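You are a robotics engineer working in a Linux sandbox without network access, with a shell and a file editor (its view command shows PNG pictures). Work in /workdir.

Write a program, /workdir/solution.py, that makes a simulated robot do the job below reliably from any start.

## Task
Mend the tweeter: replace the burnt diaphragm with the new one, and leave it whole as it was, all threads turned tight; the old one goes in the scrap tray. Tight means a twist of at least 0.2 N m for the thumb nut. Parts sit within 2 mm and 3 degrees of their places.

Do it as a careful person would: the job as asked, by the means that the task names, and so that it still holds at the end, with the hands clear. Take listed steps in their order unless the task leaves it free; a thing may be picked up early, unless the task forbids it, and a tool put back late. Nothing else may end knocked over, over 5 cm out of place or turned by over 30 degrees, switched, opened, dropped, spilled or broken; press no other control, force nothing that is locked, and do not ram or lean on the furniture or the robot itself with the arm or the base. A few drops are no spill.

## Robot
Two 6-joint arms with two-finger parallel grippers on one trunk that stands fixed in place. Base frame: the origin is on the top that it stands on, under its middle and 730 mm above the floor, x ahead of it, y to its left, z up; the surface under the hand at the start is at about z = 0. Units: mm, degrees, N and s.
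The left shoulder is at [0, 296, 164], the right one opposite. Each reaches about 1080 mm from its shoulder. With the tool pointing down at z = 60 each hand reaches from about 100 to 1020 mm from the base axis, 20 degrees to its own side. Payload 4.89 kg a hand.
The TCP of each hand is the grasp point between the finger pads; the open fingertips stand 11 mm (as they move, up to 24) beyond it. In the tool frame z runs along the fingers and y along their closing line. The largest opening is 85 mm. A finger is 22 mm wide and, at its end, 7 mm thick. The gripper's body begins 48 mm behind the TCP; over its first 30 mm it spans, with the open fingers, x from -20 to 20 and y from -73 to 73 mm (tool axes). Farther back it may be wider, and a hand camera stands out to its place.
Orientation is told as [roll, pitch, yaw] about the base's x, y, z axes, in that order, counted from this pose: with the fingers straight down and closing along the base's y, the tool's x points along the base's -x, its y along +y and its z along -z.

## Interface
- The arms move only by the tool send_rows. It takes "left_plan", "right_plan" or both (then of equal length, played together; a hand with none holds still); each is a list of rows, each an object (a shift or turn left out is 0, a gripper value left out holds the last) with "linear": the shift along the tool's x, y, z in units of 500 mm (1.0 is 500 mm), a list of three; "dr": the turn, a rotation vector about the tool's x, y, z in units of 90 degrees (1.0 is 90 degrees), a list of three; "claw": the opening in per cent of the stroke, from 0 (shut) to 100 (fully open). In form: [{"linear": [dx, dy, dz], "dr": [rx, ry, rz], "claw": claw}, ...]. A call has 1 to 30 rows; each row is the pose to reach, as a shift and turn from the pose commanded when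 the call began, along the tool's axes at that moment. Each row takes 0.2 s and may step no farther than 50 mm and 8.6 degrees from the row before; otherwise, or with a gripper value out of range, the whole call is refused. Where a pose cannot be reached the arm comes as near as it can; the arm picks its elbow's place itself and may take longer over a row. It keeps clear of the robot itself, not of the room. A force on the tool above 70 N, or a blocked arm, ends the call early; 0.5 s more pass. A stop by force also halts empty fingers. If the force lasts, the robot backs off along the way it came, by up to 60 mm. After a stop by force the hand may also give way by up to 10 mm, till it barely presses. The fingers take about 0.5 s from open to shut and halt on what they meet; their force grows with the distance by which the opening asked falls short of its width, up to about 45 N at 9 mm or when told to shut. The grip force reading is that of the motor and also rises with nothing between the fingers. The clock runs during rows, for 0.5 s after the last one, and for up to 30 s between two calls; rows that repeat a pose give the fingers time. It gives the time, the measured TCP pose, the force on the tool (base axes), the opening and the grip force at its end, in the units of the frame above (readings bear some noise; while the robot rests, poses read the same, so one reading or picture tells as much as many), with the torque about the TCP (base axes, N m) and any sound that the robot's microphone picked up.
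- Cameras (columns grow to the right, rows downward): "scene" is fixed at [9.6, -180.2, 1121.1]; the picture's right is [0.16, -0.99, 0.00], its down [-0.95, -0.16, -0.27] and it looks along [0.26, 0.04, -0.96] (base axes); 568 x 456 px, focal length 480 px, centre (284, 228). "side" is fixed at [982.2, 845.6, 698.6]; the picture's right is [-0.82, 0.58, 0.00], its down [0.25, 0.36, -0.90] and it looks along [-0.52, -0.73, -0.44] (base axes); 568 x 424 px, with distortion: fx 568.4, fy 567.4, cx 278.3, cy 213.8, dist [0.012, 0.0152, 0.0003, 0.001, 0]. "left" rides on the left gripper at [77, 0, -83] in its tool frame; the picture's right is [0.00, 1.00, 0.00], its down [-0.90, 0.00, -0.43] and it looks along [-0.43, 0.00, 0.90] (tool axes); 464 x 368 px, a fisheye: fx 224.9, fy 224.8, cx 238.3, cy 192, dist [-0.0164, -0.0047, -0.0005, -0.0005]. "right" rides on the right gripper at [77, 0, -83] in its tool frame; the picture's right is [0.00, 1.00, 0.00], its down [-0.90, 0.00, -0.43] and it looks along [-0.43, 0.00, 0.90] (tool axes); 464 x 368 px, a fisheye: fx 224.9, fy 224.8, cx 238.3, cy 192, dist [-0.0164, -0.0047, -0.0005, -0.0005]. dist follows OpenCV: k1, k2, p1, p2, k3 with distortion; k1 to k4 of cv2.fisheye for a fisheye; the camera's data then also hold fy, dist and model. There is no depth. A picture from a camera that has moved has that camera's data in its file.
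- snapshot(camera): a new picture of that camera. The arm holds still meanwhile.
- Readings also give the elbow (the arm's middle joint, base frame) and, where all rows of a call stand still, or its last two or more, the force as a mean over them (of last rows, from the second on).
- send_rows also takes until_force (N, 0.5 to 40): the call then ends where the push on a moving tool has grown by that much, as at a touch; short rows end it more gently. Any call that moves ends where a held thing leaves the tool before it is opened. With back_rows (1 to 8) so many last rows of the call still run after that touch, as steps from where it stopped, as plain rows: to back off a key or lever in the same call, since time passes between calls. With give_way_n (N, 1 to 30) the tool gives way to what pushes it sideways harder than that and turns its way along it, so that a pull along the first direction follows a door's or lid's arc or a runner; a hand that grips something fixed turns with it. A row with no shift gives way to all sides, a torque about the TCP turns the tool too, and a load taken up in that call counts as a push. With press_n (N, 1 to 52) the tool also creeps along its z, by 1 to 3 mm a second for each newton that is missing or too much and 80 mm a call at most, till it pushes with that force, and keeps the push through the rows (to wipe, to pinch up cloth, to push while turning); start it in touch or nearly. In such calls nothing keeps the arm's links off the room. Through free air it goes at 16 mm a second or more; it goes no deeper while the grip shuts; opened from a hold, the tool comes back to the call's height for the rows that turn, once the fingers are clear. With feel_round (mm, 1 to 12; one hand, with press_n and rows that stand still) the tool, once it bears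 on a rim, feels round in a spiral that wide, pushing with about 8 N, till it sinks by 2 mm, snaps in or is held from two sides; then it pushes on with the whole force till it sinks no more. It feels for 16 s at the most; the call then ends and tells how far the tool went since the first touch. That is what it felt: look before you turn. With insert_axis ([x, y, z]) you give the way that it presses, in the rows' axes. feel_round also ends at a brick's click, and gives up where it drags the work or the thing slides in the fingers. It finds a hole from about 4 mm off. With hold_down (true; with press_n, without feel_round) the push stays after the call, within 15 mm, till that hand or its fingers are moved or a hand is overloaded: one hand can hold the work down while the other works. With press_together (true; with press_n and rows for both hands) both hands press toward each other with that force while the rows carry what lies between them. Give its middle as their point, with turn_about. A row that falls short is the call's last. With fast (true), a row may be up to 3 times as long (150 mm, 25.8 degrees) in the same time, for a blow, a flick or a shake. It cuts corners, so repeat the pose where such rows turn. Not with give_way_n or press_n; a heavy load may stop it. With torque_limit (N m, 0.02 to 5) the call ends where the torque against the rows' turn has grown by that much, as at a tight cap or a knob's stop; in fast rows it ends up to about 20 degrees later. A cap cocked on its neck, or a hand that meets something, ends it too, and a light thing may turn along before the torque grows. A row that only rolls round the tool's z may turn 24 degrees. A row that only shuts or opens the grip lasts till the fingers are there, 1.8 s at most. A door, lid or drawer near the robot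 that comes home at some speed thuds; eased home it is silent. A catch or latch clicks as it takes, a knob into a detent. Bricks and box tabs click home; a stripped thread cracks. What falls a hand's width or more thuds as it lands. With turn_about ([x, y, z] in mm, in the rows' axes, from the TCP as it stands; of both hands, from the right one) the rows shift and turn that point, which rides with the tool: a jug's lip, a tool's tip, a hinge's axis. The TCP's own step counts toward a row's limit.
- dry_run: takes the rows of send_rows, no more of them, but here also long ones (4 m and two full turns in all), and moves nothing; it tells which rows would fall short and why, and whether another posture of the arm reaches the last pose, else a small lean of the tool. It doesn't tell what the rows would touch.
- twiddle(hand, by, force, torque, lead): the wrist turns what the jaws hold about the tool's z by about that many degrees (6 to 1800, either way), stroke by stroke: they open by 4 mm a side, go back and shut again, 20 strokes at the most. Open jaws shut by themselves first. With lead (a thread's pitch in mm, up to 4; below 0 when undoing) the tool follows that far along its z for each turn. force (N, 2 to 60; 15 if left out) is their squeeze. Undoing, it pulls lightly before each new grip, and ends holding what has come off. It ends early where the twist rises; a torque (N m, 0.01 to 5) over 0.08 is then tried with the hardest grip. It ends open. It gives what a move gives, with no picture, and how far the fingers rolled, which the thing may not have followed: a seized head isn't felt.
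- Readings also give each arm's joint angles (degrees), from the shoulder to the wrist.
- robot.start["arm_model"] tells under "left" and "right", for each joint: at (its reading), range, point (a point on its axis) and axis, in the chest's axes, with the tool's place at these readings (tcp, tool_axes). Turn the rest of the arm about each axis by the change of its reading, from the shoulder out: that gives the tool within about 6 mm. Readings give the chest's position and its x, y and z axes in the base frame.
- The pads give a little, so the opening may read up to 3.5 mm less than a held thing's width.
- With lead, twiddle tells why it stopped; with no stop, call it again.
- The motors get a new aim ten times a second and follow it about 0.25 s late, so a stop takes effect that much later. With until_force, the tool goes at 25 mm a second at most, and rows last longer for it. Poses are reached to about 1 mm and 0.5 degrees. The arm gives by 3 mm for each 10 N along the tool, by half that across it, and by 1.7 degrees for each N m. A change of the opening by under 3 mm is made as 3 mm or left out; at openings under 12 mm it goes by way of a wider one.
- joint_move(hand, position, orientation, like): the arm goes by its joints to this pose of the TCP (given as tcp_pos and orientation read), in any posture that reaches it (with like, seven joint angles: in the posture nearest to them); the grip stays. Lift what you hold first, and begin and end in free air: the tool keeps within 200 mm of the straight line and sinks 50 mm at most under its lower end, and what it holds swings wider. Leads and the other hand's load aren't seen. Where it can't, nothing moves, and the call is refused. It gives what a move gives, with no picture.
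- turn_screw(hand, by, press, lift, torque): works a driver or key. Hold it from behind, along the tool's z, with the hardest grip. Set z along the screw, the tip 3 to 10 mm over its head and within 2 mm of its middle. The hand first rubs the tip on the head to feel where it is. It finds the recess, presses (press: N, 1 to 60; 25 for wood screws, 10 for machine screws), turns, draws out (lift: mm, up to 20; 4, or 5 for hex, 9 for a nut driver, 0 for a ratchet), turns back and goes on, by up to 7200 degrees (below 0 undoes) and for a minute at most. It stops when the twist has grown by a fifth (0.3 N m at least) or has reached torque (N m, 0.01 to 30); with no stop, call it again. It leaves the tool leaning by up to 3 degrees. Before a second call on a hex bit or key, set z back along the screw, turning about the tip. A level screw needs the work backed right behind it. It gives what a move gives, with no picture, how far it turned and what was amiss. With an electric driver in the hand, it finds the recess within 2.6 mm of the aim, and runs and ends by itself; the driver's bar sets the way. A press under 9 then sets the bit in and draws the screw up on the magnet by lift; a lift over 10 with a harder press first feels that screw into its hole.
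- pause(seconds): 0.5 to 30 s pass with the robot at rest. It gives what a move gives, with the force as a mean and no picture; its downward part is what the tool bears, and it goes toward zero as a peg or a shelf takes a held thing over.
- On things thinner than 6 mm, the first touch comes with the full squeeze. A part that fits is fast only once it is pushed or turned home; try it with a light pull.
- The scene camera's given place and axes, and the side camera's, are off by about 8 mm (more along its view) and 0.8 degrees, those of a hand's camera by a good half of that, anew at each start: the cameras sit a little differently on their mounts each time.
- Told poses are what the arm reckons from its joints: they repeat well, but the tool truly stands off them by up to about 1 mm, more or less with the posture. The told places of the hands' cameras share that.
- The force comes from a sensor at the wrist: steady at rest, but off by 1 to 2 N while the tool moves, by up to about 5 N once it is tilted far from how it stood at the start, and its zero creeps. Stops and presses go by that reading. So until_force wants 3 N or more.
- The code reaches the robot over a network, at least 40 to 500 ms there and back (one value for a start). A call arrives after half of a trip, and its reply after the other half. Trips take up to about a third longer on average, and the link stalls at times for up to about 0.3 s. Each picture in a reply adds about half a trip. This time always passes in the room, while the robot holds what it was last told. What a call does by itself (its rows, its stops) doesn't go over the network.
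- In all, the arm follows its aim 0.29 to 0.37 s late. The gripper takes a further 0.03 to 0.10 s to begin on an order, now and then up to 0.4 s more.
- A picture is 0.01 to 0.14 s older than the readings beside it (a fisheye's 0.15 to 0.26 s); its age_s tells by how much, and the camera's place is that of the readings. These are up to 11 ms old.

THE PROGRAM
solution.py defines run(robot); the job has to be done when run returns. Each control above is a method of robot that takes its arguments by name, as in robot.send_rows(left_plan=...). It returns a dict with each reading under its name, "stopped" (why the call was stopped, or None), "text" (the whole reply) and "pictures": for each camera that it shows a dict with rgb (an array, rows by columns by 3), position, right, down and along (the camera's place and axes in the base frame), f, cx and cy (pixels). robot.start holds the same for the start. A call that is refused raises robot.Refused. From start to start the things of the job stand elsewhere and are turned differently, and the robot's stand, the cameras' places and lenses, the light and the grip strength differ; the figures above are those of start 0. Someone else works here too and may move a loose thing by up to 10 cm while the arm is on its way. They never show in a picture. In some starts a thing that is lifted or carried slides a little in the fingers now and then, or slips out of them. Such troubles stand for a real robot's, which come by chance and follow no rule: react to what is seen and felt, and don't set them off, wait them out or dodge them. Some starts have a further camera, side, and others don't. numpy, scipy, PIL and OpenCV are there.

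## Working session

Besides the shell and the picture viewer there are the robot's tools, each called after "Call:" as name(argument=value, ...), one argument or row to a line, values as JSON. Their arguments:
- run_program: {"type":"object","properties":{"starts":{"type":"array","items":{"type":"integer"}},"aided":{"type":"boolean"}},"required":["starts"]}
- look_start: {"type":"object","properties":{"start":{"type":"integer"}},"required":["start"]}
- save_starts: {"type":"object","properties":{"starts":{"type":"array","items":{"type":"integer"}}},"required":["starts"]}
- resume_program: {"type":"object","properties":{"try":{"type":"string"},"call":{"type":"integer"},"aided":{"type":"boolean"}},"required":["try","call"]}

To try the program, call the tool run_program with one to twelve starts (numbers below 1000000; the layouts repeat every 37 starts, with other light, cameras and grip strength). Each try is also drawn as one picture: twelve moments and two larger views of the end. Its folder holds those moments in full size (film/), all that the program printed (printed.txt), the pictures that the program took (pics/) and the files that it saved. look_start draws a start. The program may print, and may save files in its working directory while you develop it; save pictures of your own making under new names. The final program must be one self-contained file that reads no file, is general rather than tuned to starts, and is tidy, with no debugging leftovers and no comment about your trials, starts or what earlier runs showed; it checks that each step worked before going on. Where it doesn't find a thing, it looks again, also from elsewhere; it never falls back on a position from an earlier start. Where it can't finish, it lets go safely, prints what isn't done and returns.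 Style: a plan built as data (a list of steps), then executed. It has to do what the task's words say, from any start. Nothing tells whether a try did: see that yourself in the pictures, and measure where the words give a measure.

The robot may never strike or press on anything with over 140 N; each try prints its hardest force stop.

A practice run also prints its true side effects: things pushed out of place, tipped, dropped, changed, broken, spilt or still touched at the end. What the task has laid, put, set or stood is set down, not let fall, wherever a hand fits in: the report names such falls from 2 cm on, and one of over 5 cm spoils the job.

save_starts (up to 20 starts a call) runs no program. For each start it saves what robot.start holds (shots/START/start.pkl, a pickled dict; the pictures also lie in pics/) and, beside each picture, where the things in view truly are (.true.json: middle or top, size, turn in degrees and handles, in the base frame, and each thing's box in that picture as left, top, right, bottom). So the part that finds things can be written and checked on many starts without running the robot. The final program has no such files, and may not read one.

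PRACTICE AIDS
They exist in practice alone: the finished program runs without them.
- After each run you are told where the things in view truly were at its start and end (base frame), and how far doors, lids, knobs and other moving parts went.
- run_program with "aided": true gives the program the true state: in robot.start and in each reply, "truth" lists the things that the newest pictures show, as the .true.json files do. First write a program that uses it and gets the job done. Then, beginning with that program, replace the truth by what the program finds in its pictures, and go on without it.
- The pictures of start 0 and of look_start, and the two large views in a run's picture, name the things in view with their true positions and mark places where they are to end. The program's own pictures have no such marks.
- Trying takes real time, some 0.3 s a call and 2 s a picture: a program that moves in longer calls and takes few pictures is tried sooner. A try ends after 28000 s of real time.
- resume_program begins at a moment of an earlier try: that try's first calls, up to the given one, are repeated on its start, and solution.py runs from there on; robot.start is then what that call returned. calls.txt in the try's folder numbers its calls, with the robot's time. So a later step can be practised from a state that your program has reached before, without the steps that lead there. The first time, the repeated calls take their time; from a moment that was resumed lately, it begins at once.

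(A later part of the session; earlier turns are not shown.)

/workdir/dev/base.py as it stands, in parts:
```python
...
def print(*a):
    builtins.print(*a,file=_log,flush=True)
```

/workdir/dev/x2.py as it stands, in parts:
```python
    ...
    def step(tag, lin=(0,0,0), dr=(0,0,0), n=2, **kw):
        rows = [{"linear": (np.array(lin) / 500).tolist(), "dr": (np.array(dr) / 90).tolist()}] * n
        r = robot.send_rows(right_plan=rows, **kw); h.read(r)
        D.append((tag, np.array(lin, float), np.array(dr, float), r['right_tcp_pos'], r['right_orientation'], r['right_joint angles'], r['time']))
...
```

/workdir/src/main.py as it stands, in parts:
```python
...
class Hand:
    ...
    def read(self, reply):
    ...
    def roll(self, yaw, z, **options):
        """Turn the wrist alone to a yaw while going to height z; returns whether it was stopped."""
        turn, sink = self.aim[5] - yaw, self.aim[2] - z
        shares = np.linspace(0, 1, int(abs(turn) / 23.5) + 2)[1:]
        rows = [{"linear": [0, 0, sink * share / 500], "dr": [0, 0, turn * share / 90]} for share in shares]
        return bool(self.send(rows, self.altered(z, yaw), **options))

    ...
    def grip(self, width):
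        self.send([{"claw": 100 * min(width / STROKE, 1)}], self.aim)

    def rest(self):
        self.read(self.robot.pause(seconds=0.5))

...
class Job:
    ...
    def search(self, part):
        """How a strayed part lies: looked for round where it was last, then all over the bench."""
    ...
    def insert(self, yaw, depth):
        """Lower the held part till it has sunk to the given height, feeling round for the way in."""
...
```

View /workdir/runs/027_start1073/film.png

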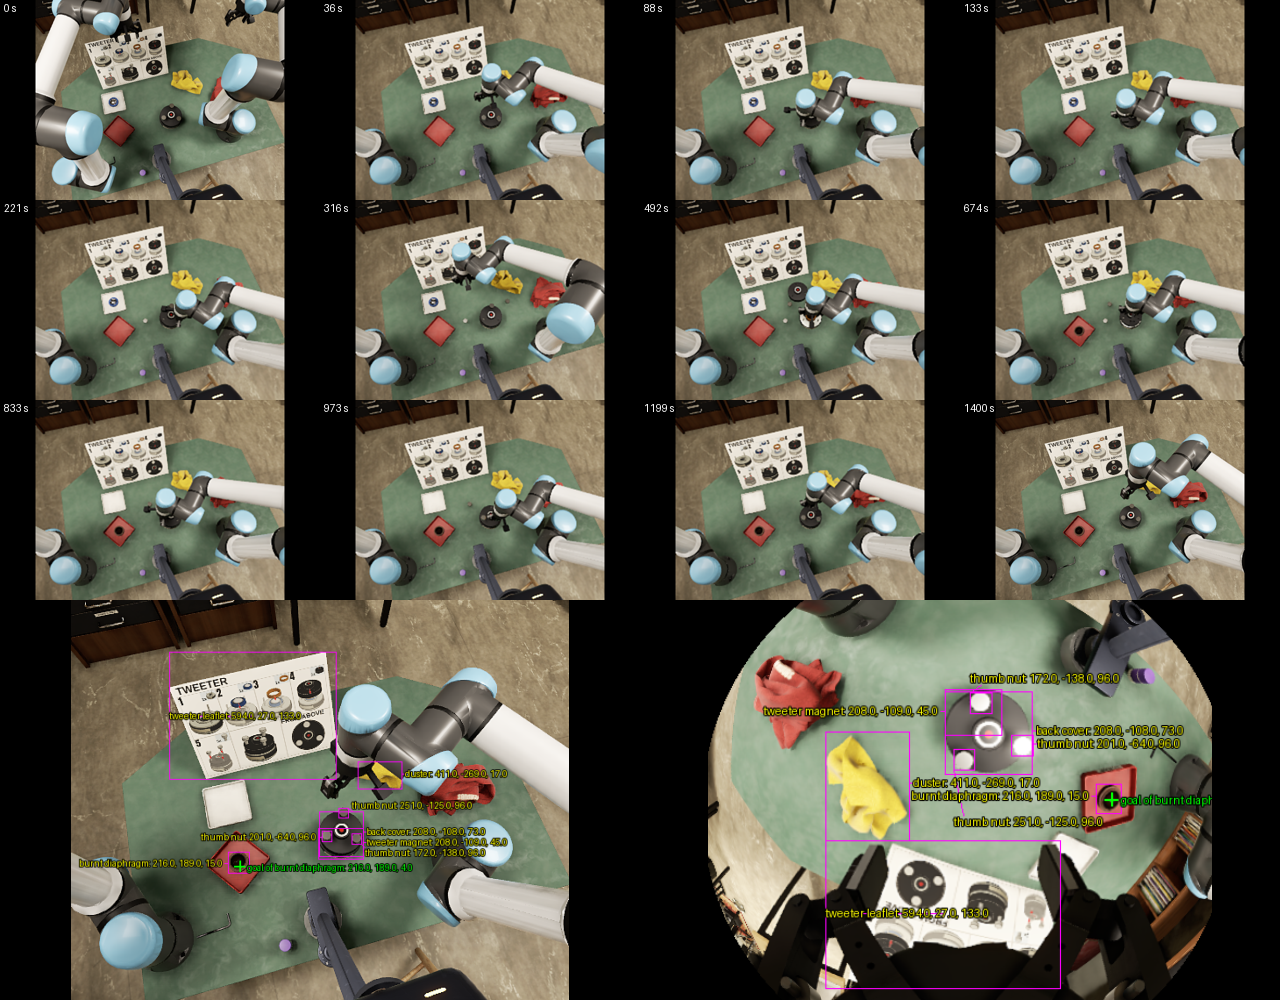

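```bash
cd /workdir; python3 - <<'E'
import glob,re,numpy as np
for r in sorted(glob.glob('runs/027_*')):
    L=open(r+'/log.txt').read().split('\n'); out=[]; on=False; step=''
    for l in L:
        m=re.search(r'===== (.*?) middle',l)
        if m: step=m[1]
        t=re.search(r' T\[([^\]]*)\]',l)
        if step.startswith('check') and t:
            z=float(t[1].split()[2])
            if ' rest(' in l: slack=z; out.append(0)
            elif ' roll(' in l and out: out[-1]=max(out[-1],z-slack)
    print(r[5:],np.round(out,2))
E
sed -n 585,660p runs/027_start1077/log.txt | cut -c1-210
```

```text
027_start1065 [0.35 0.43 0.35]
027_start1069 [0.38 0.37 0.39]
027_start1071 [0.38 0.39 0.36]
027_start1072 [0.35 0.36 0.36]
027_start1073 [0.35 0.35 0.42]
027_start1074 [0.37 0.4  0.39]
027_start1075 [0.36 0.39 0.39]
027_start1076 [0.37 0.38 0.38]
027_start1077 [0.37 0.38 0.43]
027_start1078 [0.4  0.36 0.36]
027_start1079 [0.38 0.42 0.36]
027_start1080 [0.37 0.38 0.38]
 517  899.4  1917    feel(44, 3, 5) -> False A[ 0.6  0.3 -1.8 -0.2] P[240.6, -204.1, 45.8] O[-0.6, -0.1, 0.2] F[0.0, -0.8, 0.3] T[0.12, -0.03, 0.02] w39.2 gf0
 518  900.6  1920  grip(16.00) -> None A[ 0.6  0.3 -1.9  0.3] P[240.6, -204.1, 45.9] O[-0.6, -0.1, -0.3] F[-0.44, -0.83, 0.5] T[0.13, -0.08, 0.01] w25.9 gf35
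 518  900.6  1920  underside [-0.5  0.  45.9] upward [-0.  0. -1.]
 518  900.6  1920  screw_on(nut 2)
 518  900.6  1920    carry([ 106.25 -137.47], 0)
 522  908.4  1935      dry right hand would fall short: row 25, 26, 27 (row 25: joint 6 at its end (1 is at the shoulder); short by 1.0 mm and 46.0 degrees; another posture of the arm reaches the last pose)
 522  908.4  1935    free_yaws([ 106.25 -137.47], 123) -> [-105.30 174.20] A[ 0.  -0.1 -0.9  0.3] P[106.2, -137.4, 167.8] O[-0.5, -0.1, -0.3] F[0.1, -1.0, -1.1] T[0.14, 0.01, 0.0] w25.6 gf35
 522  908.4  1935    insert(0.00, 85.00)
 522  908.4  1935      carry([ 106.46 -137.77], 0.00)
 524  912.0  1941      feel(145.90, 5, 4) -> False A[ 0.2 -0.5 -1.1  0.3] P[106.3, -137.3, 147.0] O[-0.5, -0.1, -0.3] F[-0.1, -0.5, -0.6] T[0.07, -0.05, 0.02] w25.6 gf35
 525  913.4  1944      settle([ 106.46 -137.77  142.9     0.      0.      0.  ], [-0.5  0.  45.9]) -> None A[ 0.3 -0.5 -0.5  0.3] P[105.7, -137.3, 143.4] O[-0.5, -0.1, -0.3] F[-0.4, -0.5, -1.1] T[0.06, -0.1, 0.
 526  917.0  1952        ! stopped in row 14 (right hand): the force on the tool changed by as much as was asked; the commanded pose now lies on the row's line, as far along as the tool got
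 526  917.0  1952      feel(127.90, 1, 3) -> True A[ 0.1 -0.1  0.   0.3] P[105.9, -137.7, 132.6] O[-0.5, -0.1, -0.3] F[-0.2, 0.0, -3.3] T[0.07, -0.06, 0.04] w25.6 gf34
 527  918.6  1957        ! stopped in row 4 (right hand): the force on the tool changed by as much as was asked; the commanded pose now lies on the row's line, as far along as the tool got
 527  918.6  1957      feel(127.90, 0.70, 3) -> True A[-0.1 -0.3  0.   0.3] P[106.1, -137.5, 132.6] O[-0.5, -0.1, -0.3] F[0.0, -0.9, -0.2] T[0.15, -0.04, 0.0] w25.6 gf35
 530  923.0  1966      settle([ 106.06 -137.47  137.9     0.      0.      0.  ], [-0.5  0.  45.9]) -> None A[ 0.2 -0.7  0.7 -0.2] P[105.4, -136.8, 137.2] O[-0.5, -0.1, 0.2] F[-0.9, -0.4, -0.7] T[0.06, -0.14, 0.
 531  925.4  1971        ! stopped in row 7 (right hand): the force on the tool changed by as much as was asked; the commanded pose now lies on the row's line, as far along as the tool got
 531  925.4  1971      feel(127.90, 1, 3) -> True A[ 0.2 -0.2  0.  -0.2] P[105.4, -137.3, 132.5] O[-0.5, -0.1, 0.2] F[-1.0, -1.0, -0.7] T[0.02, -0.08, 0.04] w25.6 gf35
 532  926.8  1976        ! stopped in row 3 (right hand): the force on the tool changed by as much as was asked; the commanded pose now lies on the row's line, as far along as the tool got
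 532  926.8  1976      feel(127.90, 0.70, 3) -> True A[ 0.2 -0.2  0.  -0.2] P[105.4, -137.3, 132.5] O[-0.5, -0.1, 0.2] F[-0.5, -0.3, -0.1] T[0.01, -0.07, 0.03] w25.6 gf35
 536  932.7  1989      settle([ 106.66 -137.07  137.9     0.      0.      0.  ], [-0.5  0.  45.9]) -> None A[ 0.1 -0.6  0.4 -0.2] P[106.1, -136.5, 137.5] O[-0.5, -0.1, 0.2] F[-0.3, -0.7, -0.8] T[0.1, -0.09, 0.0
 537  934.6  1993        ! stopped in row 5 (right hand): the force on the tool changed by as much as was asked; the commanded pose now lies on the row's line, as far along as the tool got
 537  934.6  1993      feel(127.90, 1, 3) -> True A[ 0.1 -0.3  0.  -0.2] P[106.1, -136.8, 135.7] O[-0.6, -0.1, 0.2] F[-0.4, -1.4, -0.9] T[0.12, -0.03, 0.01] w25.6 gf35
 539  937.4  2000      settle([ 106.26 -138.57  137.9     0.      0.      0.  ], [-0.5  0.  45.9]) -> None A[ 0.4 -0.4 -0.3 -0.2] P[105.4, -138.2, 138.2] O[-0.5, -0.1, 0.2] F[-0.4, -0.2, -0.6] T[0.05, -0.1, 0.0
 540  939.6  2005        ! stopped in row 7 (right hand): the force on the tool changed by as much as was asked; the commanded pose now lies on the row's line, as far along as the tool got
 540  939.6  2005      feel(127.90, 1, 3) -> True A[ 0.5 -0.6  0.  -0.2] P[105.3, -138.0, 132.8] O[-0.5, -0.1, 0.2] F[-0.3, -1.0, -0.3] T[0.12, -0.05, 0.01] w25.6 gf35
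 541  941.1  2010        ! stopped in row 4 (right hand): the force on the tool changed by as much as was asked; the commanded pose now lies on the row's line, as far along as the tool got
 541  941.1  2010      feel(127.90, 0.70, 3) -> True A[ 0.5 -0.6  0.  -0.2] P[105.3, -138.0, 132.8] O[-0.5, -0.1, 0.2] F[-0.5, -1.3, 0.2] T[0.15, -0.07, 0.0] w25.6 gf34
 543  944.1  2017      settle([ 106.96 -138.57  137.9     0.      0.      0.  ], [-0.5  0.  45.9]) -> None A[ 0.3 -0.6 -0.2 -0.2] P[106.2, -138.0, 138.1] O[-0.5, -0.1, 0.2] F[-0.3, -0.9, -0.8] T[0.13, -0.08, 0.
 544  946.0  2022        ! stopped in row 6 (right hand): the force on the tool changed by as much as was asked; the commanded pose now lies on the row's line, as far along as the tool got
 544  946.0  2022      feel(127.90, 1, 3) -> True A[ 0.5 -0.4  0.  -0.2] P[106.0, -138.2, 135.4] O[-0.5, -0.1, 0.2] F[-0.5, -0.6, -0.8] T[0.08, -0.11, 0.01] w25.6 gf34
 547  950.2  2030      settle([ 107.46 -137.87  137.9     0.      0.      0.  ], [-0.5  0.  45.9]) -> None A[ 0.2 -0.7 -0.4  0.3] P[106.8, -137.2, 138.3] O[-0.5, -0.1, -0.3] F[-0.5, -0.9, -0.4] T[0.12, -0.11, 0
 548  952.0  2036        ! stopped in row 6 (right hand): the force on the tool changed by as much as was asked; the commanded pose now lies on the row's line, as far along as the tool got
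 548  952.0  2036      feel(127.90, 1, 3) -> True A[ 0.4 -0.3  0.   0.3] P[106.6, -137.6, 135.7] O[-0.6, -0.1, -0.3] F[-1.2, -1.1, -0.2] T[0.05, -0.12, 0.01] w25.6 gf34
 554  960.8  2054      settle([ 105.96 -136.87  137.9     0.      0.      0.  ], [-0.5  0.  45.9]) -> None A[-0.  -0.5 -0.6 -0.2] P[105.5, -136.4, 138.5] O[-0.5, -0.1, 0.2] F[-0.5, -1.0, -0.4] T[0.14, -0.12, 0.
 555  962.5  2058        ! stopped in row 5 (right hand): the force on the tool changed by as much as was asked; the commanded pose now lies on the row's line, as far along as the tool got
 555  962.5  2058      feel(127.90, 1, 3) -> True A[ 0.1 -0.5  0.  -0.2] P[105.4, -136.4, 136.7] O[-0.5, -0.1, 0.2] F[-0.3, -0.8, 0.1] T[0.11, -0.07, 0.01] w25.6 gf35
 555  962.5  2058      TROUBLE in insert the nut 2 doesn't go in A[ 0.1 -0.5  0.  -0.2] P[105.4, -136.4, 136.7] O[-0.5, -0.1, 0.2] F[-0.3, -0.8, 0.1] T[0.11, -0.07, 0.01] w25.6 gf35
 555  962.5  2058    TROUBLE in screw_on the nut 2 doesn't go in A[ 0.1 -0.5  0.  -0.2] P[105.4, -136.4, 136.7] O[-0.5, -0.1, 0.2] F[-0.3, -0.8, 0.1] T[0.11, -0.07, 0.01] w25.6 gf35
 555  962.5  2058  FAILED the nut 2 doesn't go in
 555  962.5  2058  ===== tidy_up middle [ 136.26 -102.62] studs 109.2672457867302 lead [ 0.22 -0.3 ]
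 555  962.5  2058  free_spot(nut 2) -> [ 240. -204.] A[ 0.1 -0.5  0.  -0.2] P[105.4, -136.4, 136.7] O[-0.5, -0.1, 0.2] F[-0.3, -0.8, 0.1] T[0.11, -0.07, 0.01] w25.6 gf35
 555  962.5  2058  set_down([ 240. -204.], 0)
 556  962.5  2059    first_free(nut 2, gen) -> [ 239.47 -204.     50.96    0.      0.      0.  ] A[ 0.1 -0.5  0.  -0.2] P[105.4, -136.4, 136.7] O[-0.5, -0.1, 0.2] F[-0.3, -0.8, 0.1] T[0.11, -0.07, 0.01] w25.6 g
 556  962.5  2059    carry([ 239.47 -204.  ], 0.00, 0)
 561  973.7  2082    feel(53.96, 5, 4) -> False A[ 0.4 -0.1 -0.5  0.3] P[239.1, -203.9, 54.5] O[-0.4, 0.0, -0.3] F[-0.4, -0.9, 0.2] T[0.13, -0.08, 0.01] w25.6 gf35
 562  976.1  2086      ! stopped in row 9 (right hand): the force on the tool changed by as much as was asked; the commanded pose now lies on the row's line, as far along as the tool got
 562  976.1  2086    feel(30.96, 1.20, 3) -> True A[-0.1 -0.1  0.   0.3] P[239.6, -203.9, 47.6] O[-0.4, -0.1, -0.3] F[-0.5, -0.3, 1.0] T[0.04, -0.12, 0.0] w25.6 gf34
 563  977.4  2088    grip(35) -> None A[-0.1 -0.1  0.   0.3] P[239.6, -203.9, 47.6] O[-0.4, -0.1, -0.3] F[-0.44, -0.41, 0.28] T[0.07, -0.1, 0.02] w35.3 gf0
 564  979.4  2090    release(nut 2, 0) -> None A[0.4 0.1 0.2 0.3] P[239.1, -204.1, 72.4] O[-0.4, -0.1, -0.3] F[-0.2, -1.3, -0.8] T[0.19, -0.06, 0.01] w35.3 gf0
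 567  983.0  2096      truth magne[135,-104,45]/-101/0 diaph[135,-103,59]/-101/0 cover[135,-103,73]/-101/0 nut[264,-8,17]/171/0 nut[120,-60,96]/152/0 nut[238,-204,17]/167/0 burnt[236,226,15]/-90/0
 567  983.0  2096      find not_mat 12.5 base 0 score 0.98 [ 238.62 -203.71] [-1.56  0.51]
 567  983.0  2096  ===== refit nut 2 middle [ 136.26 -102.62] studs 109.2672457867302 lead [ 0.22 -0.3 ]
 567  983.0  2096  locate_tweeter()
 567  983.0  2096    locate(cover)
 569  985.3  2101        truth magne[135,-104,45]/-101/0 diaph[135,-103,59]/-101/0 cover[135,-103,73]/-101/0 nut[264,-8,17]/171/0 nut[120,-60,96]/152/0 nut[238,-204,17]/167/0 burnt[236,226,15]/-90/0 stick[-35,1
 569  985.3  2101        find light 5.6 base 48 score 0.94 [ 135.71 -103.03] [-0.55 -0.41]
 569  985.3  2101      threefold 109.30
 570  985.3  2102  between_studs() -> -10.73 A[ 0.9 -0.1  0.7  0.3] P[217.6, -101.8, 169.3] O[-0.4, -0.1, -0.3] F[-0.1, -0.8, -0.5] T[0.12, -0.05, 0.02] w35.3 gf0
 572  988.0  2106    truth magne[135,-104,45]/-101/0 diaph[135,-103,59]/-101/0 cover[135,-103,73]/-101/0 nut[264,-8,17]/171/0 nut[120,-60,96]/152/0 nut[238,-204,17]/167/0 burnt[236,226,15]/-90/0
 572  988.0  2106    find not_mat 12.5 base 0 score 0.97 [ 238.84 -203.79] [ 0.22 -0.08]
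 572  988.0  2106  reach_for(nut 2, 0)
 573  990.0  2108    grip(39.00) -> None A[ 0.5 -0.3 -0.2  0.3] P[320.3, -202.7, 170.2] O[-0.4, -0.1, -0.3] F[-0.35, -0.78, -0.66] T[0.11, -0.1, 0.01] w39.2 gf0
 578  997.9  2119    settle([ 238.84 -203.79   64.      0.      0.      0.  ]) -> None A[-0.2  0.  -0.1 -0.2] P[239.0, -203.8, 64.1] O[-0.4, -0.1, 0.2] F[-0.4, -0.9, -0.1] T[0.12, -0.08, 0.02] w39.2 gf0
 579  997.9  2120      truth magne[135,-104,45]/-101/0 diaph[135,-103,59]/-101/0 cover[135,-103,73]/-101/0 nut[264,-8,17]/171/0 nut[120,-60,96]/152/0 nut[238,-204,17]/167/0 stick[-35,110,28]/163/0
 579  997.9  2120      find not_mat 12.5 base 0 score 0.97 [ 238.27 -203.58] [-0.57  0.22]
 580 1000.8  2123    feel(44, 3, 5) -> False A[ 0.   0.1  0.  -0.2] P[238.8, -203.9, 44.0] O[-0.4, -0.1, 0.2] F[0.0, -0.4, -0.4] T[0.05, -0.02, 0.02] w39.2 gf0
 581 1002.2  2126  grip(16.00) -> None A[ 0.   0.1 -0.1 -0.2] P[238.8, -203.9, 44.1] O[-0.4, -0.1, 0.2] F[0.07, -0.4, 0.1] T[0.03, -0.02, 0.03] w25.6 gf34
 581 1002.2  2126  underside [ 0.04  0.   44.1 ] upward [-0.  0. -1.]
 581 1002.2  2126  screw_on(nut 2)
 581 1002.2  2126    carry([ 105.69 -137.89], 0)
 582 1004.2  2130        ! stopped in row 6 (right hand): the held thing left the tool; the commanded pose is now the measured one
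 582 1004.2  2130      TROUBLE in carry the hand didn't get to its place (stopped in row 6 (right hand): the held thing left the tool; the commanded pose is now the measured one) A[ 0.   0.1  0.  -0.2] P[238.8,
 582 1004.2  2130    TROUBLE in screw_on the hand didn't get to its place (stopped in row 6 (right hand): the held thing left the tool; the commanded pose is now the measured one) A[ 0.   0.1  0.  -0.2] P[238.8
 582 1004.2  2130  FAILED the hand didn't get to its place (stopped in row 6 (right hand): the held thing left the tool; the commanded pose is now the measured one)
 582 1004.2  2130  ===== tidy_up middle [ 135.71 -103.03] studs 109.2672457867302 lead [ 0.22 -0.3 ]
```

```bash
cd /workdir; cat > dev/t_depth.py <<'E'
import glob,re,numpy as np
from collections import Counter
H={}
for r in sorted(r for b in ('019','023','024','025','027') for r in glob.glob(f'runs/{b}_*')):
    L=open(r+'/log.txt').read().split('\n'); step=''; seq=None; seqs=[]
    for l in L:
        m=re.search(r'===== (.*?) middle',l)
        if m: step=m[1]; seq=None
        if ' insert(' in l: seq=[]; seqs.append((step,seq))
        if seq is None: continue
        m=re.search(r'settle\(\[[^\]]*\], \[([^\]]*)\]',l)
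        if m: hold=float(m[1].split()[2]); seq.append(None)
        m=re.search(r' feel\(.*? P\[([^\]]*)\]',l)
        if m and seq: seq[-1]=round(float(m[1].split(',')[2])-hold,1)
        if ' roll(' in l or ' grip(' in l or 'TROUBLE' in l: seq=None
    for s,q in seqs:
        q=[x for x in q if x is not None]
        k=s.split()[1]
        H.setdefault(k,[]).append(q)
        if k=='nut' and any(86.2<x<88 for x in q): print(r[5:],s,q)
for k,qs in H.items():
    print(k,len(qs))
    print('  last ',sorted(Counter(round(q[-1]*2)/2 for q in qs if q).items()))
    print('  other',sorted(Counter(round(x*2)/2 for q in qs for x in q[:-1]).items()))
E
python3 dev/t_depth.py
```

```text
024_start1053 refit nut 1 [88.6, 89.0, 87.9, 89.1, 88.5, 89.0, 89.4, 85.8]
024_start1053 refit nut 3 [88.0, 88.9, 87.9, 88.5, 87.6, 88.7, 89.3, 89.2, 87.9, 89.2, 89.2, 89.1, 88.3, 88.5, 85.3]
024_start1057 refit nut 1 [87.9, 87.7, 88.7, 87.6, 88.6, 87.9, 85.5]
024_start1058 refit nut 2 [88.3, 88.9, 88.9, 88.6, 87.9, 85.4]
024_start1061 refit nut 3 [87.9, 88.0, 88.3, 88.9, 89.0, 89.3, 90.5, 90.6, 89.9, 90.6, 90.5, 90.6, 87.4, 91.0]
025_start1054 refit nut 1 [87.9, 85.4]
025_start1054 refit nut 2 [89.0, 88.8, 89.0, 88.2, 89.0, 88.9, 88.8, 87.8, 88.2, 88.9, 89.0, 87.8, 89.3, 89.1, 88.4, 89.1, 89.2, 88.9, 88.0, 89.0, 85.7]
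025_start1064 refit nut 1 [87.8, 87.8, 85.2]
025_start1066 refit nut 2 [89.3, 88.7, 88.6, 89.2, 89.2, 87.9, 89.2, 88.7, 88.6, 89.1, 89.4, 89.4, 89.4, 85.6]
025_start1070 refit nut 1 [88.2, 88.2, 89.0, 88.8, 87.9, 88.2, 88.8, 88.4, 88.4, 88.9, 89.0, 88.9, 88.8, 88.8, 85.4]
025_start1070 refit nut 2 [88.5, 88.5, 88.5, 87.4, 88.5, 87.8, 88.4, 88.3, 88.4, 88.4, 87.6, 88.2, 88.4, 88.6, 87.9, 87.8, 88.3, 88.5, 88.3, 88.3, 88.4, 88.3, 88.4, 84.5]
027_start1073 refit nut 1 [88.7, 87.3, 88.6, 88.6, 87.7, 88.6, 89.0, 88.8, 88.7, 88.3, 88.9, 88.9, 88.8, 85.0]
027_start1073 refit nut 2 [88.4, 89.1, 88.4, 89.1, 89.2, 87.9, 88.0, 89.2, 89.0, 87.9, 89.1, 89.3, 89.1, 85.6]
027_start1074 refit nut 1 [87.5, 88.8, 85.0]
027_start1075 refit nut 2 [88.5, 88.8, 87.9, 88.2, 85.6]
027_start1076 refit nut 3 [88.4, 88.4, 87.8, 88.3, 84.7]
027_start1077 refit nut 2 [86.7, 86.6, 89.8, 86.9, 89.5, 89.8, 90.8]
027_start1078 refit nut 1 [87.7, 88.7, 87.7, 87.7, 88.7, 85.1]
new 62
  last  [(47.5, 2), (48.0, 27), (48.5, 3)]
  other [(49.5, 3), (50.0, 9), (50.5, 11), (51.0, 8)]
ring 47
  last  [(59.5, 1), (60.0, 27), (60.5, 2)]
  other [(62.5, 7), (63.0, 7), (63.5, 1)]
cover 45
  last  [(48.5, 25), (49.0, 4)]
  other []
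nut 121
  last  [(82.5, 1), (84.5, 2), (85.0, 19), (85.5, 56), (86.0, 5), (88.5, 1), (91.0, 2), (98.5, 1)]
  other [(86.5, 2), (87.0, 1), (87.5, 12), (88.0, 50), (88.5, 91), (89.0, 123), (89.5, 15), (90.0, 3), (90.5, 5)]
```

```bash
cd /workdir; python3 - <<'E'
import ast,re,random,glob
s=open('src/main.py').read(); t=ast.parse(s)
names=set()
for n in ast.walk(t):
    if isinstance(n,(ast.FunctionDef,ast.ClassDef)): names.add(n.name)
    if isinstance(n,(ast.Import,ast.ImportFrom)): names|={a.asname or a.name for a in n.names}
    if isinstance(n,ast.Name) and isinstance(n.ctx,ast.Store): names.add(n.id)
    if isinstance(n,ast.Attribute) and isinstance(n.ctx,ast.Store): names.add(n.attr)
print('used once:',[n for n in names if len(re.findall(r'\b%s\b'%re.escape(n),s))<2])
print('suspect:',re.findall(r'.*(?:truth|open\(|pickle|print\(|trial|TODO|debug).*',s))
print('longest line',max(map(len,s.split('\n'))))
used={int(r.split('start')[-1]) for r in glob.glob('runs/*start*')}
rng=random.SystemRandom(); picks=[]
while len(picks)<24:
    k=rng.randrange(2000,1000000)
    if k not in used and k%37 not in [p%37 for p in picks]: picks.append(k)
print(picks[:12]); print(picks[12:])
E
cp src/main.py solution.py; md5sum solution.py src/main.py
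```

```text
used once: []
suspect: ['            print(f"Stopped: {trouble}.")', '            print("Not done: " + "; ".join(title for title, _, _ in PLAN[index:]) + ".")']
longest line 120
[736812, 99607, 162674, 674810, 957679, 463411, 26798, 155899, 634343, 513929, 57241, 409973]
[409319, 139443, 336825, 225487, 76033, 713910, 254399, 596451, 646272, 329824, 430919, 15019]
aeeeb66dbbcc0c4ac3983c96c6fb5b51  solution.py
aeeeb66dbbcc0c4ac3983c96c6fb5b51  src/main.py
```

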